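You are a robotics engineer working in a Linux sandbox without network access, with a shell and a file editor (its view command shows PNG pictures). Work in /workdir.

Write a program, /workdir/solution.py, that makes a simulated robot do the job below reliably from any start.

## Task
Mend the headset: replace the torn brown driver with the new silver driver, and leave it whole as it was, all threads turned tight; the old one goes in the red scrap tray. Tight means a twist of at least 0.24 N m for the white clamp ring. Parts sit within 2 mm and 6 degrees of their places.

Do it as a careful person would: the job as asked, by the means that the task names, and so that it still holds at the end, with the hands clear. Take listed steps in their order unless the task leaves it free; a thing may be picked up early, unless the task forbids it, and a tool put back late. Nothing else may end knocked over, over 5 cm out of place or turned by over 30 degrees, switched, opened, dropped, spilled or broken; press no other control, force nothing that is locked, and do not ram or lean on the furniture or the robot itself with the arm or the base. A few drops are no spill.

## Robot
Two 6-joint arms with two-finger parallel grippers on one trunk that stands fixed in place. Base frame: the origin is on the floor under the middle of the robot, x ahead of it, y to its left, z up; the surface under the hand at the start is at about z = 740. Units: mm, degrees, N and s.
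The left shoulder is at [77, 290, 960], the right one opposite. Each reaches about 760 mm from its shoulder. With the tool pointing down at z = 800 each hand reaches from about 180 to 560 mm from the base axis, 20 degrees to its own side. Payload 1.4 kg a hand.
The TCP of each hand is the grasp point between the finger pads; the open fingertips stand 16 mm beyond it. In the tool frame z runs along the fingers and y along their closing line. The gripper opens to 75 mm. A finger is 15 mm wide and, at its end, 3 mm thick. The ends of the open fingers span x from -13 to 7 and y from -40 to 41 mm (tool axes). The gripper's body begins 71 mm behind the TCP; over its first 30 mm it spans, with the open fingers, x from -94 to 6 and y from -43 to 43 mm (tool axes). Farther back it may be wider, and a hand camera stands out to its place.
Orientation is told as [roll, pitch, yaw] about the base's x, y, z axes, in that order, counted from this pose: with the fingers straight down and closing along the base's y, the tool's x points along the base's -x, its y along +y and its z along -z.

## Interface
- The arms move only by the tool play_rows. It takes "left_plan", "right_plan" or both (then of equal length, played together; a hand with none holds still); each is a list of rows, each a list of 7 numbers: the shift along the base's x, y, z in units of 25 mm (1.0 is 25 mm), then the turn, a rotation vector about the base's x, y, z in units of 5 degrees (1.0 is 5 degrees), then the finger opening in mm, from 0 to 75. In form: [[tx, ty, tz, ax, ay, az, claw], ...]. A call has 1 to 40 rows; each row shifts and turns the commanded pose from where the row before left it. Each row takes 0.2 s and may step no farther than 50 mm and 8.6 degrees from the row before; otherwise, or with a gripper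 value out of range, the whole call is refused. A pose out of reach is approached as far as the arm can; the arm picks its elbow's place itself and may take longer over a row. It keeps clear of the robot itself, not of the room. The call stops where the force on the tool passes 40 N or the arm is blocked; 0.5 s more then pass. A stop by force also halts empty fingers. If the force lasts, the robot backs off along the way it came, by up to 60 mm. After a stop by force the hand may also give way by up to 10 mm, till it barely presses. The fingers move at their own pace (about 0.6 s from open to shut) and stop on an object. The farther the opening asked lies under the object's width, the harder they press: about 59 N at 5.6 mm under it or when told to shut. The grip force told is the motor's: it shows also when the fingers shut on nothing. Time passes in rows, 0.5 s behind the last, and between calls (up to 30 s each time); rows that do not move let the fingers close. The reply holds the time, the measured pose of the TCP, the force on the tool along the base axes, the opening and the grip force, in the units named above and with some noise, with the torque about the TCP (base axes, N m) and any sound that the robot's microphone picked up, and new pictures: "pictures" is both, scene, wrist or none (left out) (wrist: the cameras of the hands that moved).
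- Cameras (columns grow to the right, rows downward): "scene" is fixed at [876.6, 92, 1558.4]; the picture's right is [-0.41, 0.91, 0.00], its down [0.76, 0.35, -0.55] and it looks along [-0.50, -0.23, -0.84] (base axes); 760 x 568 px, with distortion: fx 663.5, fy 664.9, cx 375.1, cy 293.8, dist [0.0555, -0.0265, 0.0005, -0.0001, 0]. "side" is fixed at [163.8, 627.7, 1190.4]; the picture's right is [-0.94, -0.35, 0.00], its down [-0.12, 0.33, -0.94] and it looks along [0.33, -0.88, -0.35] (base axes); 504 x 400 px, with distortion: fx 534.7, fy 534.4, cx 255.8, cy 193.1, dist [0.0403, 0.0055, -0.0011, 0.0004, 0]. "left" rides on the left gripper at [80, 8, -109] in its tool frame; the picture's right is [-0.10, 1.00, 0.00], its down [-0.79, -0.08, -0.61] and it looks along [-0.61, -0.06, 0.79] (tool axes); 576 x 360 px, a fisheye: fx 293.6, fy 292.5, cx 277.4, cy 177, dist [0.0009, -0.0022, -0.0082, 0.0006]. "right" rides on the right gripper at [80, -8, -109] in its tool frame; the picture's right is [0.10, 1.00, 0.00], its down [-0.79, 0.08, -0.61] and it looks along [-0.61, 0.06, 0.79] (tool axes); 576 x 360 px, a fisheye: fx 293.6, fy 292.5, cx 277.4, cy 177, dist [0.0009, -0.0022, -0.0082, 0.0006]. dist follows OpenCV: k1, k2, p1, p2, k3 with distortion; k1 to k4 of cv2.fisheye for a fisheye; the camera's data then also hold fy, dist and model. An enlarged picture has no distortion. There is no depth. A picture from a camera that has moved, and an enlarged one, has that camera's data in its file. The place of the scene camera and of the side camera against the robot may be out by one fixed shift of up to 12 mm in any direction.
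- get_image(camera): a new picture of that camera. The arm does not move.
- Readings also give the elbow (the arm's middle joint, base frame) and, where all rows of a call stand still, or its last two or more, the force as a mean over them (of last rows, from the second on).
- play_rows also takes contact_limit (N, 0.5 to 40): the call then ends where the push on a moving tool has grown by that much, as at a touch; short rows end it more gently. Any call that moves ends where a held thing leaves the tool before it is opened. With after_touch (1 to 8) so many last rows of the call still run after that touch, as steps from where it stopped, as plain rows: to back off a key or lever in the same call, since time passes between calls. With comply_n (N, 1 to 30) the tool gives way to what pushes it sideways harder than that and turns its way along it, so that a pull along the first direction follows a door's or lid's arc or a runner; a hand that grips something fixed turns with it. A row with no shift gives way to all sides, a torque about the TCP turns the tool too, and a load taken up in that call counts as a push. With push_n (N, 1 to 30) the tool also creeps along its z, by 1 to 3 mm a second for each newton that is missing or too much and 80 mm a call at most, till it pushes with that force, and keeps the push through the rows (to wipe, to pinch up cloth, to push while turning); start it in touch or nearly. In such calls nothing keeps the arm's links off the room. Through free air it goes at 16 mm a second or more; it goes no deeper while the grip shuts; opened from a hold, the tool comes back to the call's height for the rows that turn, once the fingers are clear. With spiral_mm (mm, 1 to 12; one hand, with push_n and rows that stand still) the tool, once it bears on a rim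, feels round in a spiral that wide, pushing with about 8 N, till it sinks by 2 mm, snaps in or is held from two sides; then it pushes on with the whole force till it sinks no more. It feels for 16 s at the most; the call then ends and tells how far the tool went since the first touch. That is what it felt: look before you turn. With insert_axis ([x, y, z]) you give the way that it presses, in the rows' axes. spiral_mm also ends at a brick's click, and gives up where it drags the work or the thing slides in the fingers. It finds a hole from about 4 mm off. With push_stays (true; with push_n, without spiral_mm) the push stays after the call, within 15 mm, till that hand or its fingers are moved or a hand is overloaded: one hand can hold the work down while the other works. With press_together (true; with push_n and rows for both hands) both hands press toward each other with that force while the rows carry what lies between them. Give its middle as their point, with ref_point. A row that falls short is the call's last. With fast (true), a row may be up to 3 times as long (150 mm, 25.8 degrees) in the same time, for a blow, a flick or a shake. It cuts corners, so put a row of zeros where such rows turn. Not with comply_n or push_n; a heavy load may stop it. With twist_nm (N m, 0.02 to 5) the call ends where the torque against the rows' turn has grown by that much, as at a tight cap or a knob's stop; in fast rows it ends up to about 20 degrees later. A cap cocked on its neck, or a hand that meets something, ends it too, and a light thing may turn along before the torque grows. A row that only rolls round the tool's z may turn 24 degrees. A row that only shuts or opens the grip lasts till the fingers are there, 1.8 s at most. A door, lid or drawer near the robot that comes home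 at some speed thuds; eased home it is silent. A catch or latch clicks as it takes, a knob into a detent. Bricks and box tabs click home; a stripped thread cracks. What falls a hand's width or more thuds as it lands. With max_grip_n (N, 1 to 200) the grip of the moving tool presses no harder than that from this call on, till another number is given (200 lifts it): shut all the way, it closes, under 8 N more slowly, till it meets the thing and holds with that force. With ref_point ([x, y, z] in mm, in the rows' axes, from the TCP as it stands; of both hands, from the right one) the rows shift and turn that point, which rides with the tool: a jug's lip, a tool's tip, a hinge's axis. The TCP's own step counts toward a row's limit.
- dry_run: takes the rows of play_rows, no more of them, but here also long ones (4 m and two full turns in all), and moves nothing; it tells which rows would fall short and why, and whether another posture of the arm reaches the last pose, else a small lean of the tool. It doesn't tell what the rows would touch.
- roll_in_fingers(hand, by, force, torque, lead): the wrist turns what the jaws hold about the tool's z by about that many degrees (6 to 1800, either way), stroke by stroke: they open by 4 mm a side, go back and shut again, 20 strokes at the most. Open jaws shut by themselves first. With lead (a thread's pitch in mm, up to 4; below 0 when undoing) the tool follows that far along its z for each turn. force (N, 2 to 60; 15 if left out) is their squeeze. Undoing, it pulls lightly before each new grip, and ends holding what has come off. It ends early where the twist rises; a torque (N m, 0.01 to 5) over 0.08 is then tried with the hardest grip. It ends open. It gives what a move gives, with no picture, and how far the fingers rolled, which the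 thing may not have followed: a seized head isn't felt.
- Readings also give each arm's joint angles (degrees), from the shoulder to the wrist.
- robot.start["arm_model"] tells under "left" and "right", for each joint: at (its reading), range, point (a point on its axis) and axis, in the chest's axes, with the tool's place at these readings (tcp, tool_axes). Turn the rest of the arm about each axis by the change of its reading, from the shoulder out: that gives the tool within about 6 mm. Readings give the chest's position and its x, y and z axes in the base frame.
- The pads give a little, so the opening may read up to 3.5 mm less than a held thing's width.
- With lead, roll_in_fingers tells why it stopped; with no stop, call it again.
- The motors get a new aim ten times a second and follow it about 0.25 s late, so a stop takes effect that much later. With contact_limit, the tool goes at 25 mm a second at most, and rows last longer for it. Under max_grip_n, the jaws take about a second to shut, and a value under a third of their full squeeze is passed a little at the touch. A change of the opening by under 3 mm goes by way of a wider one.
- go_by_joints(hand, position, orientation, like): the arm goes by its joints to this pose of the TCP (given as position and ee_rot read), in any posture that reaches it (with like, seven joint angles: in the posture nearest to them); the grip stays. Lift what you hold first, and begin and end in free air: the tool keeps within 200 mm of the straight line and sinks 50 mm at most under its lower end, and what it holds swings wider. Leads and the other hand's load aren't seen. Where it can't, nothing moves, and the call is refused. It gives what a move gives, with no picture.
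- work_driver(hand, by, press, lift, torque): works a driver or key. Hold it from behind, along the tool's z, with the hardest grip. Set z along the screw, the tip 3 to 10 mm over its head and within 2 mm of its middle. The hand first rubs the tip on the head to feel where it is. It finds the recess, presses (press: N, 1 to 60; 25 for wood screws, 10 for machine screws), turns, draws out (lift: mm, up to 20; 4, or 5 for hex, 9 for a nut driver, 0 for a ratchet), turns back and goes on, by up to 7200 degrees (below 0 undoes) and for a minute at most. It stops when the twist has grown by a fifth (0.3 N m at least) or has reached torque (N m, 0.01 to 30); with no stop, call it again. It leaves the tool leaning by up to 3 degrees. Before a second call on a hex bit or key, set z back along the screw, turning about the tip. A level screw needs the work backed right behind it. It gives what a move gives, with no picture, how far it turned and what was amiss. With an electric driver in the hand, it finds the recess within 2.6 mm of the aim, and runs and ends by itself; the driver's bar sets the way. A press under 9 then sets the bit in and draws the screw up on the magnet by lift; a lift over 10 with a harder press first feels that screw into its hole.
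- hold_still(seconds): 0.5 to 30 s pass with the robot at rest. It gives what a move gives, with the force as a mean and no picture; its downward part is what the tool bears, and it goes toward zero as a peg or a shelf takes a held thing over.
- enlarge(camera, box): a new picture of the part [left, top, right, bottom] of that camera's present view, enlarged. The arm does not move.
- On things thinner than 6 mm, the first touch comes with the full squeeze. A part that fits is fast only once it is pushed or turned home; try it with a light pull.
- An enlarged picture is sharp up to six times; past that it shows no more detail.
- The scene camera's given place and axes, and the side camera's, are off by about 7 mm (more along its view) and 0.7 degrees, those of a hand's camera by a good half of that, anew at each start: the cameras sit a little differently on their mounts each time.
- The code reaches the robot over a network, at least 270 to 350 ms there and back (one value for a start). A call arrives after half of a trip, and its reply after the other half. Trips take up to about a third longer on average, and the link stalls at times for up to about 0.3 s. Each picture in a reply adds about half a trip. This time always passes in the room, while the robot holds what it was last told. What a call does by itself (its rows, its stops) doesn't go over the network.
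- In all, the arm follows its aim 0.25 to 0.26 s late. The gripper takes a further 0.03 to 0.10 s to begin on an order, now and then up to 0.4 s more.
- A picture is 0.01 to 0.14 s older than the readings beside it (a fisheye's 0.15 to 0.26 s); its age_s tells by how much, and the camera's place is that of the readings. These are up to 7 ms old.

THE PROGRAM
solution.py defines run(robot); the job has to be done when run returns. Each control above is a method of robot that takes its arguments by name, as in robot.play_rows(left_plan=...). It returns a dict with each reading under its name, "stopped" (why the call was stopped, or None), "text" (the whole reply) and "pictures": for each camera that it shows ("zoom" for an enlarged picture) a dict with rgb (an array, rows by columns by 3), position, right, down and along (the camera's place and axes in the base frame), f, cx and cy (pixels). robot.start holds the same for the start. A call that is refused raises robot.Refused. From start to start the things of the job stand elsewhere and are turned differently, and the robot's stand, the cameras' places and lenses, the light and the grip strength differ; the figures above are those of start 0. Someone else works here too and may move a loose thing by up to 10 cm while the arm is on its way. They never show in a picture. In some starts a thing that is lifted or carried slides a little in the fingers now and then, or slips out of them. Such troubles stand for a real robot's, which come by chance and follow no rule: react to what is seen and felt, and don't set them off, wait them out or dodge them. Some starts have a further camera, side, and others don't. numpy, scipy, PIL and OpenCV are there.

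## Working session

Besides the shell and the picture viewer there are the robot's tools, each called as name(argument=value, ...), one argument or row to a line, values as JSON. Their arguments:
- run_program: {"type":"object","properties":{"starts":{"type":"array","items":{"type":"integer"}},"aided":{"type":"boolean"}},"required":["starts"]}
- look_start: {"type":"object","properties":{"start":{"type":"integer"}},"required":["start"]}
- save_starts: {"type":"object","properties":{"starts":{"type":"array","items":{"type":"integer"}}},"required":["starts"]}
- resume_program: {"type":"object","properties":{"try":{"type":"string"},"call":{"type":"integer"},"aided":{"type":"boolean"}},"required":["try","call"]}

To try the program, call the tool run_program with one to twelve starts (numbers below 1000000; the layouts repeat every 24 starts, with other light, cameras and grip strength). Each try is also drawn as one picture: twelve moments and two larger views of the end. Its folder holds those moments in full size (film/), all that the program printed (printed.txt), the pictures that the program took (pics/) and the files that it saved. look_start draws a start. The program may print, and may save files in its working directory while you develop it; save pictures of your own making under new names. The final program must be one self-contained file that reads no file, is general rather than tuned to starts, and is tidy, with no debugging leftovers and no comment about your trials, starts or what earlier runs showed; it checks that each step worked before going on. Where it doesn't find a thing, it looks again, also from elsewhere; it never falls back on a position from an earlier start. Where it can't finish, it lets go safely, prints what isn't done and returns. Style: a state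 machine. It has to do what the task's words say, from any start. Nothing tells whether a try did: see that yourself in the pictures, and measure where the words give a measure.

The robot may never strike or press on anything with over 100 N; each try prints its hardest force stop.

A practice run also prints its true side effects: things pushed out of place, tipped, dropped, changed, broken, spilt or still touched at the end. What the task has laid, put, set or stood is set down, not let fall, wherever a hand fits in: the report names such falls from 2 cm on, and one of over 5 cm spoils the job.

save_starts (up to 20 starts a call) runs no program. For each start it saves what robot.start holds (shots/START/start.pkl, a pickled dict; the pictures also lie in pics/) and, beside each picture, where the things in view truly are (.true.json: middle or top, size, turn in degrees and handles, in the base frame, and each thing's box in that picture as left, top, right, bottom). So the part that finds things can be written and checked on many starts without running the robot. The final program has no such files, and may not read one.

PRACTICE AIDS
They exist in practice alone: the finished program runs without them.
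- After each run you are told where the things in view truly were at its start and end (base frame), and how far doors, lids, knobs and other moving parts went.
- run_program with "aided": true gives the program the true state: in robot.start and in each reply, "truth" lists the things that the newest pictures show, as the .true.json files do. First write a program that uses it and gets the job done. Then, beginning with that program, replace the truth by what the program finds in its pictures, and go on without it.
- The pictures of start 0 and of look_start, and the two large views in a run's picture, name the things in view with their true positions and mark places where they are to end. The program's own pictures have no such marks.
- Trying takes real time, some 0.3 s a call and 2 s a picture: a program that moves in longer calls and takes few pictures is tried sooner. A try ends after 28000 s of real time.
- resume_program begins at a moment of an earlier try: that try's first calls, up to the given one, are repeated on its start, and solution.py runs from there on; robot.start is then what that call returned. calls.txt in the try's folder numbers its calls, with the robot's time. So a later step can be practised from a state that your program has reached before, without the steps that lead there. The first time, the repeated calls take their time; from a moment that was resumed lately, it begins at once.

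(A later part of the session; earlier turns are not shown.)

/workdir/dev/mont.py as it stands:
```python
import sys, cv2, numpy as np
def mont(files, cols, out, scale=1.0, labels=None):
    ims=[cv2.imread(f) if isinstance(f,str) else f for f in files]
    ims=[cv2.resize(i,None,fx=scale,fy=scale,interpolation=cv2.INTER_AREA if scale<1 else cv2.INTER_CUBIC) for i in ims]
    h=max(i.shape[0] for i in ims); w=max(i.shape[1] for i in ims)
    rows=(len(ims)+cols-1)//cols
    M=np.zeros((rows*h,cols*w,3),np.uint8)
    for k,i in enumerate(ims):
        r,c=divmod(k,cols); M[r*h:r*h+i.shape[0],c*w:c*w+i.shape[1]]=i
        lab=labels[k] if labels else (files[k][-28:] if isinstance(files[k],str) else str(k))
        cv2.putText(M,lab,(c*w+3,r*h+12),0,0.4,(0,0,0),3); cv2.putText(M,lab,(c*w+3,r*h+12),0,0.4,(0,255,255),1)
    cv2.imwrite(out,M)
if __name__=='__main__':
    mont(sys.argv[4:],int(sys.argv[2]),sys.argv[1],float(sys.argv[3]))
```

```bash
cd /workdir/dev; sed -n 1,400p src/d_job.py
```

```text
# ---------------------------------------------------------------- room on the mat

class Room:
    """A map of the free space over the mat: what the bare mat was seen through."""

    CELL = 4
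    POINTS = plane_points(np.arange(-156, 157, CELL), np.arange(-396, 397, CELL), 0)
    LAYERS = POINTS + np.arange(0, 25, CELL)[:, None, None, None] * UP

    def __init__(self):
        self.free = np.zeros(self.LAYERS.shape[:3], bool)

    def near(self, place, radius):
        return np.linalg.norm(self.POINTS[..., :2] - place[:2], axis=-1) < radius

    def add(self, view):
        self.free |= sample(view.bare, view.project(self.LAYERS)) > 0.9

    def renew(self, views):
        """Believe these views, wherever they reach, over what was seen before."""
        for view in views:
            self.free &= sample(cv2.erode(view.clear, np.ones((5, 5))), view.project(self.LAYERS)) < 0.9
        for view in views:
            self.add(view)

    def revise(self, view, place, radius):
        """Take whatever this view shows on the ground round a place as an obstacle."""
        pixels = view.project(self.POINTS)
        self.free[0] &= ~(self.near(place, radius) & (sample((view.clear > 0) & ~view.mat, pixels) > 0.9))

    def mark(self, place, radius, free):
        self.free[:, self.near(place, radius)] = free

    def clearances(self):
        blocked = (~self.free.all(0)).astype(np.uint8)
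        blocked &= cv2.boxFilter(blocked, -1, (3, 3), normalize=False) > 1
        return self.CELL * cv2.distanceTransform(np.pad(1 - blocked, 1), cv2.DIST_L2, 5)[1:-1, 1:-1]

    def clearance(self, place):
        return float(sample(self.clearances(), self.cells(place[None]))[0])

    def cells(self, points):
        return (points[..., 1::-1] + MAT_HALF[::-1]) / self.CELL

    def crowding(self, points):
        """The share of these points that lies on something other than the mat or the table."""
        return float(sample(~self.free.all(0), self.cells(points)).mean())

    def spot(self, radius, cost, allowed):
        """The allowed place with this much room that costs least; more room counts in its favour."""
        places, clearances = self.POINTS[::2, ::2].reshape(-1, 3), self.clearances()[::2, ::2].ravel()
        costs = [cost(place) - 4 * min(room, radius + 15) if room >= radius else np.inf
                 for place, room in zip(places, clearances)]
        for index in np.argsort(costs)[:np.isfinite(costs).sum()]:
            if allowed(places[index]):
                return places[index]
        raise Setback("there is no free spot within reach")


# ---------------------------------------------------------------- picking and placing

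TRAVEL_HEIGHT = 68
REST_HEIGHT = 215
HEADSET_HEIGHT = 34
THREAD_RISE = 3.5
THREAD_TURN = 765
RING_HOLE = 17.5
PRY_OPENING = 42
MOST_SEATING_TILT = 20
TIGHT_TWIST = 0.5


@dataclass
class Grip:
    """A part in the fingers: its top from the tip in tool axes, as it is and as the camera puts it."""
    part: Part
    tilt: float
    offset: np.ndarray
    seen_offset: np.ndarray


class Bench:
    """The two hands, what is known of the things on the mat, and the skills to move them."""

    def __init__(self, robot):
        self.robot = robot
        self.hands = [Hand(robot, name) for name in ("left", "right")]
        self.located = False
        self.worker, self.helper = self.hands
        self.room = Room()
        self.cup = None
        self.tilt = LEAST_TILT
        self.places = {}

    # -- looking

    def locate_hands(self):
        """Find the mat, and each hand's true pose over it."""
        left, right = self.hands
        axes, origin = find_mat([View(self.robot.get_image(camera=name)["pictures"][name])
                                 for name in ("scene", "left", "right")])
        for hand in self.hands:
            hand.set_mat(axes, origin)
            hand.calibrate()
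            if not hand.localise(hand.view, doubt=80):
                raise Setback(f"the {hand.name} hand does not see the mat's grid")
            self.room.add(hand.view)
        axes = rotation([0, 0, heading(left.read_tip - right.read_tip) - heading(left.tip - right.tip)])
        origin = np.mean([hand.read_tip - axes @ hand.tip for hand in self.hands], axis=0)
        for hand in self.hands:
            pose = hand.tip, hand.axes
            hand.set_mat(axes, origin)
            hand.correct(*pose)
        self.located = True

    def rest(self, hand):
        """Draw a hand back, up and to its own side, from where it overlooks the mat."""
        ahead, inward = heading(hand.mat_axes[0]), hand.outward((0, 0))
        for yaw in np.linspace(ahead, inward, 12):
            tip = at(hand.pivot + 240 * rotation([0, 0, yaw])[:, 0], REST_HEIGHT)
            if abs(tip[1]) < MAT_HALF[1] - 55 and tip[0] < 40:
                break
        if np.linalg.norm(tip - hand.tip) > 25:
            hand.rise_to(TRAVEL_HEIGHT)
            hand.claw = FULL_OPENING
            hand.move(tip, attitude(np.clip(heading(-tip), yaw - 30, yaw + 30), LEAST_TILT), pace=25)

    def other(self, hand):
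        return self.hands[hand is self.hands[0]]

    def survey(self):
        """Map the bare mat anew from both hands' rest poses."""
        for hand in self.hands:
            self.rest(hand)
        self.room.renew([hand.view for hand in self.hands if hand.look()])

    def overviews(self, hint):
        """Look from one place after another, nearest to the hint first; yields the hand that looks."""
        for hand in sorted(self.hands, key=lambda hand: apart(hand.pivot, hint)):
            self.rest(hand)
            if hand.look():
                yield hand
        targets = plane_points([-60, 90], [-300, -150, 0, 150, 300], 0).reshape(-1, 3)
        for target in sorted(targets, key=lambda target: apart(target, hint)):
            hand = min(self.hands, key=lambda hand: apart(hand.pivot, target))
            yaw = hand.outward(target)
            tip = at(hand.pivot + min(apart(hand.pivot, target) - 90, 400) * rotation([0, 0, yaw])[:, 0], 140)
            if hand.reaches(tip, yaw, LEAST_TILT, headroom=0):
                self.rest(self.other(hand))
                hand.move(tip, attitude(yaw, LEAST_TILT))
                if hand.look():
                    yield hand

    @staticmethod
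    def spy(hand, part, z):
        """The part's top, if the hand's last view shows it anywhere at about this height."""
        for place in search(hand.view, part, z)[:3]:
            seen = fit_part(hand.zoom(place, part.radius + 25), part, place)
            if seen and abs(seen.top[2] - z) < 20:
                return seen.at_height(z)
        return None

    def find(self, part):
        """Where a loose part lies: where it was last seen, or else by a search."""
        top, sure = self.places.get(part, (np.zeros(3), False))
        if not sure:
            views = (self.spy(hand, part, part.height) for hand in self.overviews(top))
            top = next((top for top in views if top is not None), None)
            if top is None:
                raise Setback(f"the {part.name} is not to be seen")
            self.places[part] = top, True
        return top

    def find_tray(self):
        for hand in self.overviews(self.helper.pivot):
            tray = find_tray(hand.view)
            if tray is not None:
                return tray
        raise Setback("the scrap tray is not to be seen")

    def see_cup(self, hand):
        """Zoom in on the cup and take its axis anew if its dots show; gives the view and its lift."""
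        view = hand.zoom(at(self.cup, 38), 52)
        cup = fit_cup(view, self.cup)
        if cup is None:
            return view, None
        self.cup = at(cup, 0)
        return view, cup[2]

    def see_on_cup(self, hand, part):
        view = hand.zoom(at(self.cup, 48), 62) if part is PAD else self.see_cup(hand)[0]
        return fit_part(view, part, at(self.cup, part.seat + 1))

    def see_held(self, hand):
        """Follow a part that has slid in the fingers; one that has tipped is gripped anew."""
        grip = hand.grip
        top = hand.tip + hand.axes @ grip.offset
        seen = fit_part(hand.zoom(top - 4 * UP, grip.part.radius + 12), grip.part, top)
        if seen is None or seen.lean > 7:
            raise Setback(f"the {grip.part.name} does not sit level in the fingers")
        slide = seen.top - hand.tip - hand.axes @ grip.seen_offset
        if np.linalg.norm(np.cross(slide, seen.ray)) > 0.5 or np.linalg.norm(slide) > 3:
            grip.offset = grip.offset + hand.axes.T @ slide
            grip.seen_offset = grip.seen_offset + hand.axes.T @ slide

    # -- gripping

    @staticmethod
    def grip_point(part, top, axes, depth):
        """Where the tip goes; a little past the axis, as a leaning finger is lowest at its near corner."""
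        ahead = np.cross(axes[:, 1], UP)
        return top + part.aside * axes[:, 1] + 1.5 * ahead - depth * UP

    def close_on(self, hand, part, see, axes, tilt, depth, tolerance):
        """From a hover, go down round the part that see() finds and shut on it."""
        goal = self.grip_point(part, see(), axes, depth)
        hand.align(goal, axes)
        hand.descend(goal, above=depth + 9)
        hand.look()
        top = see()
        goal = self.grip_point(part, top, axes, depth)
        hand.descend(goal, above=depth + 3.5)
        if not hand.centre(goal, tolerance):
            raise Setback(f"the fingers do not come over the {part.name}")
        hand.descend(goal, stall=3)
        if hand.tip[2] > top[2] - 0.5 * depth or apart(hand.tip, goal) > 3.5:
            raise Setback(f"the fingers do not get round the {part.name}")
        hand.relax()
        hand.shut(part.force)
        if abs(hand.opening - part.width) > 2.5:
            raise Setback(f"the fingers read {hand.opening:.1f} mm on the {part.name}")
        hand.look()
        seen = fit_part(hand.zoom(top - 4 * UP, part.radius + 12), part, top)
        if seen is None or seen.lean > 6:
            raise Setback(f"the {part.name} has tipped in the fingers")
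        offsets = [hand.axes.T @ (point - hand.tip) for point in (seen.at_height(top[2]), seen.top)]
        return Grip(part, tilt, *offsets)

    def free_yaw(self, hand, part, top, tilt):
        """The heading, within reach, at which the fingers have the most room round a part."""
        self.room.mark(top, part.radius + 4, True)
        half = part.opening / 2
        prints = np.vstack([plane_points(range(-10, 23, 4), part.aside + side * (half + np.arange(0, 10, 3)), 0)
                            for side in (-1, 1)])
        outward = hand.outward(top)

        def cost(turn):
            return 200 * self.room.crowding(top + prints @ rotation([0, 0, outward + turn]).T) + abs(turn) / 3

        turns = sorted(range(-75, 76, 15), key=cost)
        return outward + next((turn for turn in turns if hand.reaches(top, outward + turn, tilt, 40)), 0)

    def pick_up(self, hand, part, tilt, depth):
        """Take a loose part from where it lies."""
        self.rest(self.other(hand))
        top = self.find(part)

        def see():
            guess = self.places[part][0]
            seen = fit_part(hand.zoom(guess - 4 * UP, part.radius + 18), part, guess, reach=12)
            if seen is None:
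                moved = self.spy(hand, part, part.height)
                self.places[part] = (guess, False) if moved is None else (moved, True)
                raise Setback(f"the {part.name} is no longer where it was")
            self.places[part] = seen.at_height(part.height + ground(guess)), True
            return self.places[part][0]

        hand.claw = part.opening
        yaw = hand.outward(top)
        hand.hover(self.grip_point(part, top, attitude(yaw, tilt), -30), attitude(yaw, tilt), TRAVEL_HEIGHT)
        top = see()
        self.room.add(hand.view)
        best = self.free_yaw(hand, part, top, tilt)
        axes = attitude(best, tilt)
        if abs(best - yaw) > 5:
            hand.hover(self.grip_point(part, top, axes, -30), axes, 0)
        hand.grip = self.close_on(hand, part, see, axes, tilt, depth, tolerance=2.5)

    def hover_over_cup(self, part, yaw=0, aside=0.0):
        hand = self.worker
        self.rest(self.helper)
        axes = attitude(hand.outward(self.cup) + yaw, self.tilt)
        clearance = TRAVEL_HEIGHT if apart(hand.tip, self.cup) > 15 else part.seat + 10
        hand.hover(at(self.cup, part.seat + 24) + aside * axes[:, 1], axes, clearance)
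        return axes

    @property
    def pad_fast(self):
        """The pad pops when it comes loose and snaps when it goes home."""
        return next((sound == "snap" for sound in self.worker.heard[::-1] if sound in ("pop", "snap")), True)

    def pry_pad(self):
        """Lever the pad out of its snap, which holds more than the headset weighs.

        One fingertip stands inside the clamp ring and keeps the cup down.  The other finger grips
        the pad's outside and lifts it as the hand rolls towards the headband.
        """
        hand = self.worker
        hand.claw = PRY_OPENING
        side = np.sign(self.cup @ attitude(hand.outward(self.cup), 0)[:, 1])
        aside = side * (PAD.radius + RING_HOLE) / 2
        axes = self.hover_over_cup(PAD, aside=aside)
        seen = self.see_on_cup(hand, PAD)
        if seen is None:
            raise Setback("the ear pad is not on the cup")
        self.cup = at(seen.at_height(PAD.seat), 0)
        ahead = np.cross(axes[:, 1], UP)
        goal = at(self.cup, GRILLE.seat) + aside * axes[:, 1] + 4 * ahead
        hand.align(goal, axes)
        hand.descend(goal, above=PAD.seat + 3 - GRILLE.seat)
        hand.look()
        hand.centre(goal, 2)
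        hand.descend(goal, stall=4)
        if hand.tip[2] > RING.seat + 2:
            raise Setback("the fingers do not get round the ear pad")
        hand.nudge(-12 * UP, pace=4)
        hand.shut(200)
        for _ in range(8):
            if not self.pad_fast or hand.opening < PAD.width + 4:
                break
            hand.nudge(np.zeros(3), 2.5 * side * ahead, rest=1)
        hand.open(PRY_OPENING)
        hand.rise_to(PAD.seat + 8, pace=6)

    def cup_stays(self, hand, part):
        """Whether the cup has stayed in its nest now that the part is lifted."""
        hand.look()
        view, lift = self.see_cup(hand)
        if part is not PAD:
            return lift is not None and lift < 1.5
        far_side = at(self.cup, RING.seat) + 22 * CIRCLE[[-2, -1, 0, 1, 2]] @ rotation([0, 0, heading(self.cup - view.position)]).T
        pixels = view.project(far_side)
        return bool(np.median(sample(view.warmth, pixels)) < 0.75 and np.median(sample(view.light, pixels)) > -0.3)

    def take_off(self, part):
        """Lift a part off the cup; None if it is not there, False if the headset comes up with it."""
        hand, was_loose = self.worker, not self.pad_fast
        hand.claw = 45 if part in DRIVERS else part.opening
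        axes = self.hover_over_cup(part, aside=part.aside)
        sightings = [self.see_on_cup(hand, part)]
        if sightings[0] is None:
            return None

        def see():
            seen = sightings.pop() if sightings else self.see_on_cup(hand, part)
            if seen is None:
                raise Setback(f"the {part.name} is out of sight")
            if part is PAD:
                self.cup = at(seen.at_height(part.seat), 0)
            top = seen.over(self.cup)
            return top if seen.lean > 3 or top[2] > part.seat + 1.5 else seen.at_height(part.seat)

        grip = self.close_on(hand, part, see, axes, self.tilt, part.depth, tolerance=1.2 if part in DRIVERS else 2.5)
        gripped = hand.tip
        if part is PAD and was_loose and self.pad_fast:
            self.let_go(hand, part.opening, part.seat + 14)
            return False
        hand.ease_up(9 if part is PAD else 4)
        if not self.cup_stays(hand, part):
            hand.descend(gripped - 3 * UP, stall=30)
            self.let_go(hand, part.opening, part.seat + 14)
            return False
        hand.grip = grip
        self.places[part] = self.cup, False
        return True

    @staticmethod
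    def let_go(hand, opening, height):
        hand.relax()
        hand.grip = None
        hand.open(min(opening, FULL_OPENING))
        hand.rise_to(height, pace=6)

    # -- carrying

    @staticmethod
    def carry(hand, top, yaw, over, above=22):
        """Bring the held part over the place for its top, passing over things of this height."""
        grip = hand.grip
        axes = attitude(yaw, grip.tilt)
        offset = axes @ grip.offset
        hand.hover(top - offset + above * UP, axes, over + 8 + grip.part.height - offset[2])
        if abs(hand.opening - grip.part.width) > 4:
            raise Setback(f"the {grip.part.name} has slipped")
        return axes

    @staticmethod
    def hide_held(hand):
        part, top = hand.grip.part, hand.tip + hand.axes @ hand.grip.offset
        hand.view.hide(np.vstack([top + (part.radius + 4) * CIRCLE + z * UP for z in (3, -part.height - 3)]))

    def lower_and_release(self, hand, top, axes):
        """Stand the held part where its top is to be and let go of it."""
        part = hand.grip.part
        goal = top - axes @ hand.grip.offset
        hand.align(goal, axes)
        hand.descend(goal, above=9)
        hand.look()
        hand.descend(goal - 0.5 * UP, stall=4)
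```

```bash
cd /workdir/dev; sed -n 400,780p src/d_job.py; cat dbg.py wrap.py vm.py
```

```text
        hand.descend(goal - 0.5 * UP, stall=4)
        if hand.tip[2] > goal[2] + 6:
            self.room.mark(top, part.radius, False)
            raise Setback(f"something lies under the {part.name}")
        self.places[part] = at(hand.tip + hand.axes @ hand.grip.offset, top[2]), True
        self.room.mark(top, part.radius + 3, False)
        self.let_go(hand, part.opening - 2, top[2] + 18)

    def put_down(self, hand, cost, allowed=lambda place: True):
        """Set the held part down on the bare spot that costs least."""
        part, tilt = hand.grip.part, hand.grip.tilt
        radius = part.aside + part.opening / 2 + 10
        for _ in range(4):
            spot = self.room.spot(radius, cost, lambda place: hand.reaches_out(at(place, part.height), tilt) and allowed(place))
            top = at(spot, part.height)
            axes = self.carry(hand, top, hand.outward(spot), self.stack_height(part), above=28)
            self.hide_held(hand)
            self.room.revise(hand.view, spot, radius)
            if self.room.clearance(spot) > radius - 10:
                return self.lower_and_release(hand, top, axes)
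        raise Setback(f"no spot stays free for the {part.name}")

    @staticmethod
    def stack_height(part):
        """The height of what stands on the cup while this part is off."""
        return {PAD: RING.seat, RING: GRILLE.seat, GRILLE: NEW_DRIVER.seat}.get(part, HEADSET_HEIGHT)

    def park(self, hand):
        """Set the held part down near the cup, on the hand's own side."""
        side = np.sign(hand.pivot[1] - self.other(hand).pivot[1])
        self.put_down(hand, lambda place: apart(place, self.cup) + 0.5 * apart(place, hand.pivot)
                      + 300 * (side * (place[1] - self.cup[1]) < 60))

    def pass_on(self, hand, taker, tilt):
        """Set the held part down where the taker reaches it with this tilt."""
        part, start = hand.grip.part, hand.tip
        self.put_down(hand, lambda place: apart(place, start) + 0.5 * apart(place, taker.pivot),
                      lambda place: taker.reaches_out(at(place, part.height + 15), tilt))

    def fetch(self, hand, part, least_tilt, most_tilt, depth):
        """Take up a loose part with a tilt in this range; it is first moved nearer if need be."""
        top = self.find(part)
        if hand.least_tilt(top) > most_tilt:
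            self.survey()
            bearer = min(self.hands, key=lambda other: other.least_tilt(top))
            if np.isinf(bearer.least_tilt(top)):
                raise Setback(f"the {part.name} is out of reach")
            self.pick_up(bearer, part, bearer.least_tilt(top), max(part.depth, 0.4 * part.height))
            self.pass_on(bearer, hand, least_tilt)
            top = self.find(part)
        self.pick_up(hand, part, max(least_tilt, hand.least_tilt(top)), depth)

    # -- putting together

    def put_on(self, part, rise=0.0):
        """Fetch a part, lower it onto the cup and let go of it."""
        hand = self.worker
        self.fetch(hand, part, self.tilt, max(self.tilt, MOST_SEATING_TILT), part.depth)
        if part in DRIVERS and not 2 < (hand.axes @ hand.grip.offset)[2] < 6:
            self.let_go(hand, part.opening, TRAVEL_HEIGHT)
            raise Setback("the fingers sit too deep or too high on the driver")

        def goal():
            if self.see_cup(hand)[1] is None and part is not PAD:
                raise Setback("the cup's dots do not show")
            self.see_held(hand)
            return at(self.cup, part.seat + rise) - axes @ hand.grip.offset

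        for _ in range(3):
            axes = self.carry(hand, at(self.cup, part.seat + rise), hand.outward(self.cup), self.stack_height(part),
                              above=part.entry + 20)
            aim = goal()
            hand.align(aim, axes)
            hand.descend(aim, above=part.entry + 5)
            hand.look()
            aim = goal()
            hand.descend(aim, above=part.entry)
            hand.look()
            if hand.centre(aim, 1.0):
                hand.descend(aim, stall=5)
                if hand.tip[2] < aim[2] + (6 if part is PAD else 2.8):
                    self.places[part] = self.cup, False
                    return self.let_go(hand, part.width + (20 if part is PAD else 9), part.seat + rise + 16)
        raise Setback(f"the {part.name} does not go down into its place")

    def seating(self, part, yaw=0):
        """How far a part on the cup is from its seat, in mm and in degrees; None if it is not there."""
        self.worker.claw = FULL_OPENING
        self.hover_over_cup(part, yaw)
        seen = self.see_on_cup(self.worker, part)
        return seen and (apart(seen.at_height(part.seat), self.cup), seen.lean)

    def press_pad(self, yaw):
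        """Push the pad home with both open fingers on its crest."""
        hand = self.worker
        hand.claw = 72
        axes = self.hover_over_cup(PAD, yaw)
        goal = at(self.cup, PAD.seat - 10)
        hand.align(goal, axes)
        hand.descend(goal, stall=4)
        for _ in range(3):
            hand.nudge(-9 * UP, pace=3)
        hand.rise_to(PAD.seat + 12)

    def stroke_span(self):
        """How far to either side of straight outward the worker can turn over the cup."""
        hand, tip = self.worker, at(self.cup, RING.seat - RING.depth)
        spans = range(80, 10, -10)
        return next((span for span in spans if all(hand.reaches(tip, hand.outward(tip) + side * span, self.tilt, 25)
                                                   for side in (-1, 1))), 20)

    def stroke(self, direction, step, done=lambda: False):
        """Grip the ring and turn it by one stroke of the wrist, or until done(); gives the angle."""
        hand, span = self.worker, self.stroke_span()
        hand.claw = RING.opening
        axes = self.hover_over_cup(RING, -direction * span)
        seen = self.see_on_cup(hand, RING)
        if seen is None:
            raise Setback("the clamp ring is not on the cup")
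        goal = at(self.cup, RING.seat - RING.depth + 1)
        hand.align(goal, axes)
        hand.descend(goal, above=RING.depth + 6)
        hand.look()
        hand.centre(goal, 2.5)
        hand.descend(goal, stall=4)
        if hand.tip[2] > goal[2] + 3 or apart(hand.tip, goal) > 4:
            raise Setback("the fingers do not get round the clamp ring")
        hand.relax()
        hand.shut(40)
        if abs(hand.opening - RING.width) > 3:
            raise Setback(f"the fingers read {hand.opening:.1f} mm on the clamp ring")
        start = hand.yaw
        hand.nudge(-10 * UP, pace=5)
        count = int(np.ceil(2 * span / step))
        for _ in range(count):
            hand.nudge(np.zeros(3), direction * 2 * span / count * UP)
            if done():
                break
        angle = abs(wrap(hand.yaw - start))
        self.let_go(hand, RING.opening, RING.seat + 12)
        return angle


# ---------------------------------------------------------------- the job

class Job(Bench):
    """The state machine: each state does a step, checks it and returns the next state."""

    TRIES = 8

    def __init__(self, robot):
        super().__init__(robot)
        self.unscrewed, self.to_unscrew = 0.0, THREAD_TURN
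        self.done = {"take the torn driver out": False, "put the torn driver in the tray": False,
                     "fit the new driver": False, "fit the grille": False,
                     "tighten the clamp ring": False, "fit the ear pad": False}

    def run(self):
        state, tries = self.get_bearings, {}
        while state is not None:
            name = state.__name__.replace("_", " ")
            tries[name] = tries.get(name, 0) + 1
            if tries[name] > self.TRIES:
                print(f"Giving up at: {name}")
                break
            try:
                print(name)
                state = state()
            except (Setback, self.robot.Refused) as setback:
                print(f"  setback: {setback}")
                self.empty_hands()
        self.withdraw()
        missing = [step for step, done in self.done.items() if not done]
        print("Not done: " + "; ".join(missing) if missing else "The headset is mended.")

    def empty_hands(self):
        """Set down what a hand still holds, open it and lift it clear."""
        for hand in self.hands if self.located else ():
            for _ in range(3):
                try:
                    if hand.grip and hand.opening < 4:
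                        self.places[hand.grip.part] = hand.tip, False
                        hand.grip = None
                    if hand.grip:
                        self.put_down(hand, lambda place: apart(place, hand.tip))
                    if hand.tip[2] < TRAVEL_HEIGHT - 2:
                        self.let_go(hand, max(hand.claw, hand.opening + 10), TRAVEL_HEIGHT)
                    break
                except (Setback, self.robot.Refused) as setback:
                    print(f"  setback: {setback}")

    def withdraw(self):
        for hand in self.hands if self.located else ():
            try:
                if not hand.grip:
                    self.rest(hand)
            except (Setback, self.robot.Refused) as setback:
                print(f"  setback: {setback}")

    # -- states

    def get_bearings(self):
        if not self.located:
            self.locate_hands()
        for hand in self.hands:
            self.rest(hand)
        for hand in self.hands:
            if hand.look():
                self.room.add(hand.view)
        for hand in self.overviews(np.zeros(3)):
            pad = self.spy(hand, PAD, PAD.seat)
            if pad is not None:
                break
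        else:
            raise Setback("the headset is not to be seen")
        self.cup = at(pad, 0)
        self.worker, self.helper = sorted(self.hands, key=lambda hand: apart(hand.pivot, self.cup))
        self.tilt = self.worker.least_tilt(at(self.cup, 35))
        if np.isinf(self.tilt):
            raise Setback("the headset is out of reach")
        return self.loosen_pad

    def loosen_pad(self):
        for _ in range(2):
            if self.pad_fast:
                self.pry_pad()
        return self.take_pad_off

    def take_pad_off(self):
        lifted = self.take_off(PAD)
        if lifted is False:
            return self.loosen_pad
        if lifted:
            self.park(self.worker)
        elif self.see_cup(self.worker)[1] is None:
            raise Setback("the ear pad is not off")
        return self.unscrew_ring

    def unscrew_ring(self):
        while self.unscrewed < self.to_unscrew:
            self.unscrewed += max(self.stroke(+1, 180), 20)
        return self.take_ring_off

    def take_ring_off(self):
        lifted = self.take_off(RING)
        if lifted is False:
            self.to_unscrew = self.unscrewed + 100
            return self.unscrew_ring
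        if lifted:
            self.park(self.worker)
        return self.take_grille_off

    def take_grille_off(self):
        lifted = self.take_off(GRILLE)
        if lifted is False:
            raise Setback("the grille sticks")
        if lifted:
            self.park(self.worker)
        return self.take_old_driver_out

    def take_old_driver_out(self):
        lifted = self.take_off(OLD_DRIVER)
        if lifted is False or (lifted is None and OLD_DRIVER not in self.places):
            raise Setback("the torn driver is not out")
        if lifted:
            self.pass_on(self.worker, self.helper, MOST_SEATING_TILT)
        self.done["take the torn driver out"] = True
        return self.scrap_old_driver

    def scrap_old_driver(self):
        tray = self.find_tray()
        hand = min(self.hands, key=lambda hand: apart(hand.pivot, tray))
        top = at(tray, ground(tray) + TRAY_FLOOR + OLD_DRIVER.height)
        tilt = hand.least_tilt(top)
        if np.isinf(tilt):
            raise Setback("the scrap tray is out of reach")
        self.fetch(hand, OLD_DRIVER, tilt, tilt + 14, 0.4 * OLD_DRIVER.height)
        for _ in range(3):
            axes = self.carry(hand, top, hand.outward(top), HEADSET_HEIGHT, above=34)
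            self.hide_held(hand)
            tray = find_tray(hand.view)
            if tray is None:
                break
            shift, top = apart(tray, top), at(tray, top[2])
            if shift < 10:
                self.lower_and_release(hand, top, axes)
                return self.check_tray
        raise Setback("the scrap tray is no longer where it was")

    def check_tray(self):
        for hand in self.overviews(self.places[OLD_DRIVER][0]):
            tray = find_tray(hand.view)
            if tray is not None and tray_is_filled(hand.view, tray):
                self.done["put the torn driver in the tray"] = True
                return self.fit_new_driver
            if tray is not None:
                break
        self.places[OLD_DRIVER] = self.places[OLD_DRIVER][0], False
        return self.scrap_old_driver

    def fit(self, part, limit, rise=0.0):
        """Put a part on the cup unless it sits there; one that sits badly is taken off again."""
        if part not in self.places or apart(self.places[part][0], self.cup) > 50 or self.seating(part) is None:
            self.put_on(part, rise)
        misfit = self.seating(part)
        if misfit is None:
            raise Setback(f"the {part.name} is not on the cup")
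        if misfit[0] > limit[0] or misfit[1] > limit[1]:
            if self.take_off(part):
                self.park(self.worker)
            raise Setback(f"the {part.name} sat {misfit[0]:.1f} mm and {misfit[1]:.1f} degrees off its seat")

    def fit_new_driver(self):
        self.fit(NEW_DRIVER, limit=(1.6, 4))
        self.done["fit the new driver"] = True
        return self.fit_grille

    def fit_grille(self):
        self.fit(GRILLE, limit=(1.8, 4))
        self.done["fit the grille"] = True
        return self.set_ring_on

    def set_ring_on(self):
        self.fit(RING, limit=(THREAD_RISE + 3, 5), rise=THREAD_RISE)
        return self.tighten_ring

    def tighten_ring(self):
        hand, twists, turned = self.worker, [], 0.0

        def tight():
            running = np.clip(np.median(twists), 0.05, 0.35) if twists else 0.15
            return bool(twists) and twists[-1] > running + TIGHT_TWIST

        def feel():
            twists.append(hand.twist)
            return tight()

        while not tight() and turned < 1400:
            turned += max(self.stroke(-1, 40 if turned < 420 else 10, feel), 20)
        misfit = self.seating(RING)
        if tight() and misfit and misfit[0] < 1.6 and misfit[1] < 3:
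            self.done["tighten the clamp ring"] = True
            return self.fit_pad
        print("  the clamp ring has not gone down tight; it is taken off again")
        self.unscrewed, self.to_unscrew = 0.0, min(turned, 760) + 100
        return self.undo_ring

    def undo_ring(self):
        self.unscrew_ring()
        lifted = self.take_off(RING)
        if lifted is False:
            self.to_unscrew = self.unscrewed + 200
            return self.undo_ring
        if lifted:
            self.park(self.worker)
        return self.fit_grille

    def fit_pad(self):
        if apart(self.places[PAD][0], self.cup) > 50 or self.seating(PAD) is None:
            self.put_on(PAD)
        for yaw in (0, 45, -45):
            if not self.pad_fast:
                self.press_pad(yaw)
        misfit = self.seating(PAD)
        if self.pad_fast and misfit and misfit[0] < 2.5 and misfit[1] < 3:
            self.done["fit the ear pad"] = True
            return None
        if self.pad_fast:
            self.pry_pad()
        if self.take_off(PAD):
            self.park(self.worker)
        raise Setback("the ear pad has not gone home")


def run(robot):
    Job(robot).run()
"""development hooks: log calls and keep the posed views"""
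import pickle,numpy as np,cv2,time
np.set_printoptions(precision=1,suppress=True,linewidth=220)
class Count:
    def __init__(s,robot,n=0): s._r=robot; s.n=n; s.start=robot.start; s.Refused=robot.Refused; s.last=robot.start; s.truth={}
    def __getattr__(s,k):
        f=getattr(s._r,k)
        def g(**a):
            s.n+=1; r=f(**a); s.last=r
            if 'heard' in r.get('text',''): print(f'    [{s.n}] HEARD',repr(r.get('heard')))
            if r.get('stopped'): print(f'    [{s.n}] STOPPED',r['stopped'])
            for t in r.get('truth') or []: s.truth[t['name']]=(s.n,t)
            return r
        return g
def keep(v,name,**extra):
    d={k:getattr(v,k) for k in ('focal','centre','fisheye','dist','axes','position','mat_colour')}; d.update(extra)
    d['png']=cv2.imencode('.png',v.rgb[:,:,::-1])[1]; d['clear']=cv2.imencode('.png',v.clear.astype(np.uint8))[1]; pickle.dump(d,open(name+'.pkl','wb'))
def load(sol,f):
    d=pickle.load(open(f,'rb')); A=d['axes']
    p=dict(rgb=cv2.imdecode(d['png'],1)[:,:,::-1].copy(),f=d['focal'][0],fy=d['focal'][1],cx=d['centre'][0],cy=d['centre'][1],model='fisheye' if d['fisheye'] else None,dist=d['dist'],right=A[:,0],down=A[:,1],along=A[:,2],position=d['position'])
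    v=sol.View(p,d['mat_colour']); v.clear=cv2.imdecode(d['clear'],0).astype(np.float32); v.info={k:d[k] for k in d if k not in('png','clear')}; return v
def install(sol,verbose=True):
    H=sol.Hand; look,zoom,desc,loc=H.look,H.zoom,H.descend,H.localise; grid=sol.fit_mat_grid; ns=[]
    def grid2(v,w): r=grid(v,w); ns.append(r[1]); return r
    def rp(s): return sol.Rotation.from_matrix(s.axes@sol.FINGERS_DOWN).as_euler('xyz',degrees=True)
    def loc2(s,v,**k):
        old=s.tip; ns.clear(); ok=loc(s,v,**k)
        if verbose or not ok: print(f"    [{s.robot.n}] look {s.name[0]} {'' if ok else 'FAILED'} tip={s.tip} rpy={rp(s)} jump={s.tip-old} n={ns} w={s.opening}")
        keep(s.view,f'v{s.robot.n:04d}w',tip=s.tip,tool=s.axes,opening=s.opening); return ok
    def zoom2(s,p,r):
        v=zoom(s,p,r); keep(v,f'v{s.robot.n:04d}z',tip=s.tip,tool=s.axes,opening=s.opening,point=np.array(p)); return v
    def desc2(s,g,*a,**k):
        n=s.robot.n; ok=desc(s,g,*a,**k)
        if verbose: print(f"    [{s.robot.n}] descend {a} {k} ok={ok} steps={s.robot.n-n} tip-goal={s.tip-g}")
        return ok
    shut=H.shut; fp=sol.fit_part; fc=sol.fit_cup
    def shut2(s,f):
        t=s.tip; shut(s,f); print(f"    [{s.robot.n}] shut {f} w={s.opening} moved={s.tip-t} lag={s.lag}")
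    def fp2(v,part,g,**k):
        r=fp(v,part,g,**k)
        print(f"      fit {part.name}: guess={np.array(g)}",f"top={r.top} at_h={r.at_height(g[2])} lean={r.lean:.1f} q={r.quality:.2f}" if r else None); return r
    def fc2(v,g):
        r=fc(v,g); print("      cup",r); return r
    stroke=sol.Bench.stroke
    def stroke2(s,d,step,done=lambda:False):
        tw=[]
        def done2(): tw.append(round(s.worker.twist,2)); return done()
        a=stroke(s,d,step,done2); print(f'    [{s.robot.n}] stroke {d} angle={a:.0f} twists={tw}'); return a
    sol.Bench.stroke=stroke2
    H.shut=shut2; sol.fit_part=fp2; sol.fit_cup=fc2
    H.localise,H.zoom,H.descend=loc2,zoom2,desc2; sol.fit_mat_grid=grid2
class Tee:
    """full log to a file; only the states and setbacks to the console"""
    def __init__(s,out,name): s.out=out; s.f=open(name,'w'); s.buf=''
    def write(s,t):
        s.f.write(t); s.f.flush(); s.buf+=t
        while '\n' in s.buf:
            l,s.buf=s.buf.split('\n',1)
            if not l.startswith('    '): s.out.write(l+'\n')
    def flush(s): s.out.flush()
    def close(s): s.f.close()
STATES='get_bearings loosen_pad take_pad_off unscrew_ring take_ring_off take_grille_off take_old_driver_out scrap_old_driver check_tray fit_new_driver fit_grille set_ring_on tighten_ring undo_ring fit_pad'.split()
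PARTS='PAD RING GRILLE OLD_DRIVER NEW_DRIVER'.split()
def save_job(sol,job,f):
    class P(pickle.Pickler):
        def persistent_id(s,o):
            if isinstance(o,Count): return 'robot'
            if isinstance(o,sol.Part): return next(k for k in PARTS if getattr(sol,k) is o)
            if isinstance(o,sol.View): return 'view'
    gb=job.__dict__.pop('get_bearings',None)
    P(open(f,'wb')).dump(job)
def load_job(sol,f,rb):
    class U(pickle.Unpickler):
        def persistent_load(s,k): return rb if k=='robot' else None if k=='view' else getattr(sol,k)
    job=U(open(f,'rb')).load()
    for h in job.hands: h.read(rb.start) if f'{h.name}_position' in rb.start else None
    return job
def hook_states(sol):
    import functools
    def wrap(name):
        f=getattr(sol.Job,name)
        @functools.wraps(f)
        def g(s):
            save_job(sol,s,f'job_{s.robot.n:04d}_{name}.pk'); print(f'    == {name} at call {s.robot.n}, t={s.robot.last.get("t")}, real {time.strftime("%H:%M:%S")}'); return f(s)
        setattr(sol.Job,name,g)
    for n in STATES:
        if hasattr(sol.Job,n): wrap(n)
def main(sol,robot,resume=None,body=None):
    import sys,glob,traceback
    out=sys.stdout; sys.stdout=Tee(out,'log.txt'); install(sol); hook_states(sol)
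    try:
        if resume is None: sol.run(Count(robot))
        else:
            f=glob.glob(f'/workdir/runs/{resume[0]}/job_{resume[1]:04d}_*.pk')[-1]; rb=Count(robot,resume[1]); job=load_job(sol,f,rb)
            if body: body(job)
            else: job.get_bearings=getattr(job,f.split('job_')[1][5:-3]); job.run()
    finally: sys.stdout.close(); sys.stdout=out
import sys; sys.path.insert(0,'/workdir/dev')
import sol,dbg
def run(robot): dbg.main(sol,robot)
import sys,glob,pickle,cv2
from mont import mont
fs=[f for a in sys.argv[3:] for f in sorted(glob.glob('/workdir/runs/'+a+'.pkl'))]
mont([cv2.imdecode(pickle.load(open(f,'rb'))['png'],1) for f in fs],int(sys.argv[1]),'/workdir/dev/m.png',float(sys.argv[2]),[f[14:-4].replace('_start','s') for f in fs])
```

```bash
cd /workdir/runs; grep -n "==\|setback" 038_start0/log.txt | cut -c1-150; grep stroke 038_start0/log.txt | cut -c1-260
```

```text
2:    == get_bearings at call 0, t=0.0, real 23:06:43
10:    == loosen_pad at call 13, t=None, real 23:07:47
19:    == take_pad_off at call 38, t=65.1, real 23:09:19
37:    == unscrew_ring at call 87, t=127.1, real 23:11:16
79:    == take_ring_off at call 201, t=322.8, real 23:16:43
99:    == take_grille_off at call 253, t=390.4, real 23:18:51
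119:    == take_old_driver_out at call 305, t=457.7, real 23:20:47
139:    == scrap_old_driver at call 351, t=517.3, real 23:22:20
157:    == check_tray at call 399, t=588.1, real 23:24:16
160:    == fit_new_driver at call 402, t=593.3, real 23:24:27
174:  setback: the fingers sit too deep or too high on the driver
176:    == fit_new_driver at call 430, t=641.4, real 23:25:59
205:    == fit_grille at call 499, t=None, real 23:28:40
224:  setback: the grille does not sit level in the fingers
230:    == fit_grille at call 553, t=800.0, real 23:30:53
278:  setback: the grille sat 4.4 mm and 3.9 degrees off its seat
280:    == fit_grille at call 678, t=959.2, real 23:36:26
307:  setback: the grille does not sit level in the fingers
313:    == fit_grille at call 768, t=1071.2, real 23:40:28
345:  setback: the grille does not sit level in the fingers
351:    == fit_grille at call 864, t=1187.3, real 23:44:21
379:    == set_ring_on at call 921, t=None, real 23:46:22
407:    == tighten_ring at call 984, t=None, real 23:48:54
452:    == fit_pad at call 1141, t=None, real 00:01:43
456:  setback: the ear pad is no longer where it was
458:    == fit_pad at call 1150, t=1588.2, real 00:02:08
    [110] stroke 1 angle=159 twists=[-0.06]
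    [133] stroke 1 angle=159 twists=[-0.09]
    [156] stroke 1 angle=159 twists=[-0.11]
    [179] stroke 1 angle=158 twists=[-0.1]
    [201] stroke 1 angle=159 twists=[-0.05]
    [1010] stroke -1 angle=159 twists=[0.1, 0.07, 0.12, 0.08]
    [1036] stroke -1 angle=159 twists=[0.07, 0.07, 0.08, 0.08]
    [1063] stroke -1 angle=159 twists=[0.09, 0.09, 0.03, 0.12]
    [1101] stroke -1 angle=159 twists=[0.07, 0.09, 0.05, 0.06, 0.08, 0.07, 0.08, 0.06, 0.09, 0.04, 0.07, 0.12, 0.07, 0.05, 0.09, 0.06]
    [1137] stroke -1 angle=145 twists=[0.07, 0.1, 0.09, 0.07, 0.08, 0.08, 0.1, 0.1, 0.2, 0.22, 0.25, 0.4, 0.55, 0.58, 0.67]
```

```bash
cd /workdir/runs; awk '/== fit_grille/{f=1} f' 038_start9/log.txt | cut -c1-170 | head -90
```

```text
    == fit_grille at call 691, t=None, real 23:37:23
    [695] look l  tip=[ 64.3 199.1  39.6] rpy=[  0.2 -12.5   7.3] jump=[-1.5 -0.9  0.1] n=[229] w=58.9
      fit grille: guess=[ 60.  204.1   5.9] top=[ 59.5 204.6   5.5] at_h=[ 59.2 204.6   5.9] lean=0.7 q=1.00
      fit grille: guess=[ 59.2 204.6   5.9] top=[ 59.6 204.6   5.6] at_h=[ 59.3 204.6   5.9] lean=0.7 q=1.00
    [703] descend () {'above': 12.6} ok=True steps=4 tip-goal=[-2.8  0.2 10. ]
    [704] look l  tip=[ 58.  204.5  11.2] rpy=[  0.2 -11.1   8. ] jump=[ 0.3 -0.5 -0.1] n=[212] w=58.9
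      fit grille: guess=[ 59.3 204.6   5.9] top=[ 59.6 204.5   5.4] at_h=[ 59.1 204.5   5.9] lean=0.5 q=1.00
    [706] descend () {'above': 7.1} ok=True steps=1 tip-goal=[-0.4 -0.1  7. ]
    [712] descend () {'stall': 3} ok=True steps=6 tip-goal=[0.3 0.5 0.5]
    [714] shut 15 w=43.6 moved=[ 0.2 -0.8 -0.1] lag=[ 0.3 -2.6  2.1]
    [715] look l  tip=[ 60.5 205.3   2.5] rpy=[  0.2 -10.7   8.1] jump=[-0.7  1.8 -0.7] n=[206] w=43.6
      fit grille: guess=[ 59.1 204.5   5.9] None
  setback: the grille has tipped in the fingers
fit grille
    == fit_grille at call 719, t=1040.0, real 23:38:19
    [722] look l  tip=[ 64.7 204.6  41.8] rpy=[  0.2 -12.8   8. ] jump=[0.3 0.8 0.8] n=[226] w=58.4
      fit grille: guess=[ 59.1 204.5   5.9] top=[ 59.2 205.    5.5] at_h=[ 58.9 204.9   5.9] lean=0.7 q=1.00
      fit grille: guess=[ 58.9 204.9   5.9] top=[ 59.2 205.    5.6] at_h=[ 58.9 205.    5.9] lean=0.7 q=1.00
    [729] descend () {'above': 12.6} ok=True steps=4 tip-goal=[-0.3 -0.8 11.4]
    [730] look l  tip=[ 60.1 203.7  13.7] rpy=[  0.2 -11.9   7.9] jump=[ 0.1 -0.7 -0. ] n=[224] w=58.4
      fit grille: guess=[ 58.9 205.    5.9] top=[ 59.2 204.9   5.6] at_h=[ 58.9 204.9   5.9] lean=0.5 q=1.00
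    [733] descend () {'above': 7.1} ok=True steps=2 tip-goal=[ 0.5 -0.8  7.5]
    [736] descend () {'stall': 3} ok=True steps=3 tip-goal=[0.3 0.6 0.5]
    [738] shut 15 w=43.2 moved=[ 0.1 -1.  -0.2] lag=[ 0.4 -2.6  3.4]
    [739] look l  tip=[ 59.9 203.6   3.3] rpy=[  0.2 -11.7   7.9] jump=[-0.1 -0.2 -0.2] n=[209] w=43.2
      fit grille: guess=[ 58.9 204.9   5.9] top=[ 59.8 203.4   5.2] at_h=[ 59.  203.3   5.9] lean=0.4 q=1.00
    [745] look l  tip=[69.2 27.2 67.4] rpy=[  0.2 -13.1 -12.4] jump=[ 1.5 -1.1  0.5] n=[318] w=43.2
      cup [63.5 30.2  0.2]
      fit grille: guess=[68.1 27.3 70. ] top=[69.1 27.1 69.1] at_h=[68.1 27.4 70. ] lean=1.0 q=0.95
    [752] descend () {'above': 12.5} ok=True steps=3 tip-goal=[-1.4 -0.3 13.8]
    [753] look l  tip=[63.  28.7 50.2] rpy=[  0.2 -11.6 -12.6] jump=[-0.2 -1.3 -0.3] n=[315] w=43.2
      cup [63.5 30.2  0. ]
      fit grille: guess=[62.  28.8 52.8] None
  setback: the grille does not sit level in the fingers
    [758] look l  tip=[-24.9 -36.7  34. ] rpy=[  0.2 -12.9 -23.7] jump=[0.8 0.4 0.5] n=[302] w=43.2
    [762] descend () {'above': 9} ok=True steps=3 tip-goal=[ 0.6 -1.8  9.9]
    [763] look l  tip=[-26.3 -38.2  12.7] rpy=[  0.1 -11.2 -23.9] jump=[ 0.2  0.1 -0.5] n=[255] w=43.2
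    [768] descend () {'stall': 4} ok=True steps=5 tip-goal=[ 0.8 -0.7  0.6]
fit grille
    == fit_grille at call 773, t=1108.5, real 23:40:33
    [776] look l  tip=[-23.6 -40.6  38.2] rpy=[  0.1 -12.4 -24. ] jump=[-0.3 -0.7  0.4] n=[309] w=58.6
      fit grille: guess=[-27.2 -36.7   5.9] top=[-27.4 -37.7   5.5] at_h=[-27.7 -37.5   5.9] lean=0.4 q=0.94
      fit grille: guess=[-27.7 -37.5   5.9] top=[-27.4 -37.7   5.5] at_h=[-27.7 -37.6   5.9] lean=0.4 q=0.93
    [783] descend () {'above': 12.6} ok=True steps=4 tip-goal=[ 1.  -1.6 13.9]
    [784] look l  tip=[-25.3 -40.   16.1] rpy=[  0.1 -12.5 -24. ] jump=[-0.  -0.2  0. ] n=[259] w=58.6
      fit grille: guess=[-27.7 -37.6   5.9] top=[-27.4 -37.8   5.4] at_h=[-27.8 -37.6   5.9] lean=0.3 q=1.00
    [786] descend () {'above': 7.1} ok=True steps=1 tip-goal=[ 0.1 -0.6  8.2]
    [790] descend () {'stall': 3} ok=True steps=4 tip-goal=[-0.4  0.1  0. ]
    [792] shut 15 w=43.2 moved=[ 0.4 -1.3  0.6] lag=[-0.2 -2.7  4.2]
    [793] look l  tip=[-27.7 -38.8   4. ] rpy=[  0.2 -11.9 -24. ] jump=[-0.2  0.7 -0.4] n=[237] w=43.2
      fit grille: guess=[-27.8 -37.6   5.9] top=[-27.7 -39.1   5.5] at_h=[-28.  -38.9   5.9] lean=0.1 q=0.95
    [798] look l  tip=[64.3 24.  69.1] rpy=[  0.1 -12.1 -13.2] jump=[-0.8 -1.3  0.3] n=[337] w=43.2
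      cup [63.6 30.1  0. ]
      fit grille: guess=[64.  23.9 71.1] top=[64.5 23.8 70.5] at_h=[64.  24.  71.1] lean=0.2 q=0.95
    [806] descend () {'above': 12.5} ok=True steps=2 tip-goal=[ 0.4  0.3 12.8]
    [807] look l  tip=[64.  30.6 50. ] rpy=[  0.  -12.3 -12.3] jump=[-0.3 -0.  -0.3] n=[297] w=43.2
      cup [63.5 30.2  0. ]
      fit grille: guess=[63.7 30.5 51.9] top=[61.  31.3 52. ] at_h=[61.1 31.3 51.9] lean=6.0 q=0.80
    [812] descend () {'above': 7.5} ok=True steps=3 tip-goal=[1.4 0.4 8.8]
    [813] look l  tip=[68.3 29.9 46. ] rpy=[  0.  -13.2 -12.2] jump=[0.2 0.1 0.2] n=[284] w=43.2
    [817] look l  tip=[66.6 30.4 43.1] rpy=[  0.  -12.9 -12.2] jump=[ 0.1  0.6 -0. ] n=[285] w=43.2
    [820] look l  tip=[66.6 30.4 43.1] rpy=[  0.  -12.9 -12.1] jump=[0.1 1.  0.3] n=[294] w=43.2
    [825] look l  tip=[66.9 30.1 43.1] rpy=[ -0.  -12.9 -11.9] jump=[ 0.1  0.9 -0.3] n=[288] w=43.2
    [832] descend () {'stall': 5} ok=False steps=7 tip-goal=[0.8 0.1 4.6]
    [836] look l  tip=[70.5 28.5 69.6] rpy=[  0.  -12.6 -12.1] jump=[ 0.4 -0.1  0.3] n=[323] w=43.2
      cup [63.7 30.1  0.1]
      fit grille: guess=[67.1 29.4 72. ] top=[71.2 28.1 70.8] at_h=[70.  28.5 72. ] lean=3.0 q=0.93
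    [842] descend () {'above': 12.5} ok=True steps=3 tip-goal=[-1.2 -0.6 11.7]
    [843] look l  tip=[61.8 30.  49.1] rpy=[  0.  -11.3 -12.1] jump=[-0.4  0.3 -0.6] n=[309] w=43.2
      cup [63.6 30.2 -0.2]
      fit grille: guess=[62.2 29.7 50.6] top=[57.9 31.1 52.4] at_h=[59.6 30.6 50.6] lean=0.9 q=0.86
    [847] descend () {'above': 7.5} ok=True steps=2 tip-goal=[-2.5  0.6  7.9]
    [848] look l  tip=[65.5 29.  43.9] rpy=[  0.  -11.4 -12.2] jump=[ 0.  -0.5  0. ] n=[280] w=43.2
    [853] look l  tip=[68.9 28.1 44.4] rpy=[  0.  -11.8 -12.3] jump=[ 0.1 -0.1 -0.1] n=[282] w=43.2
    [855] look l  tip=[67.3 28.5 41.6] rpy=[  0.1 -11.5 -12.4] jump=[-0.2 -0.5  0.2] n=[285] w=43.2
    [859] descend () {'stall': 5} ok=False steps=4 tip-goal=[-0.4  0.2  5. ]
    [863] look l  tip=[69.9 28.1 58.4] rpy=[  0.2 -11.7 -12.7] jump=[ 0.1  0.5 -0.3] n=[313] w=43.2
      cup [63.4 30.1  0. ]
      fit grille: guess=[65.7 29.4 62. ] top=[66.  29.4 61.8] at_h=[65.8 29.4 62. ] lean=1.7 q=0.64
    [870] descend () {'above': 12.5} ok=True steps=4 tip-goal=[ 0.2 -0.4 12.5]
    [871] look l  tip=[67.7 28.2 48. ] rpy=[  0.1 -11.6 -12.5] jump=[-0.2 -0.3 -0.1] n=[303] w=43.2
      cup [63.5 30.1 -0. ]
      fit grille: guess=[63.5 29.5 51.7] None
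  setback: the grille does not sit level in the fingers
    [876] look l  tip=[-20.1 -41.8  32.9] rpy=[  0.2 -13.3 -23.8] jump=[ 1.  -0.6  0.8] n=[306] w=43.2
    [882] descend () {'above': 9} ok=True steps=5 tip-goal=[ 0.5 -0.3  9.7]
    [883] look l  tip=[-24.2 -40.1  11.6] rpy=[  0.2 -11.4 -23.8] jump=[-0.6 -1.7 -0.3] n=[258] w=43.2
    [895] descend () {'stall': 4} ok=False steps=12 tip-goal=[ 0.3 -0.8  0.8]
fit grille
    == fit_grille at call 900, t=1258.4, real 23:45:33
```

```bash
cd /workdir/dev; ls ../runs/038_start9/v07*z.pkl ../runs/038_start9/v08*z.pkl | xargs -n1 basename | tr '\n' ' '; python3 vm.py 4 0.5 '038_start9/v0716z' '038_start9/v0740z' '038_start9/v0747z' '038_start9/v0755z' '038_start9/v0800z' '038_start9/v0809z' '038_start9/v0845z' '038_start9/v0873z'; python3 -c "
import cv2; print(cv2.imread('m.png').shape)"
```

```text
v0705z.pkl v0716z.pkl v0723z.pkl v0724z.pkl v0731z.pkl v0740z.pkl v0746z.pkl v0747z.pkl v0754z.pkl v0755z.pkl v0777z.pkl v0778z.pkl v0785z.pkl v0794z.pkl v0799z.pkl v0800z.pkl v0808z.pkl v0809z.pkl v0837z.pkl v0838z.pkl v0844z.pkl v0845z.pkl v0864z.pkl v0865z.pkl v0872z.pkl v0873z.pkl (576, 1152, 3)
```

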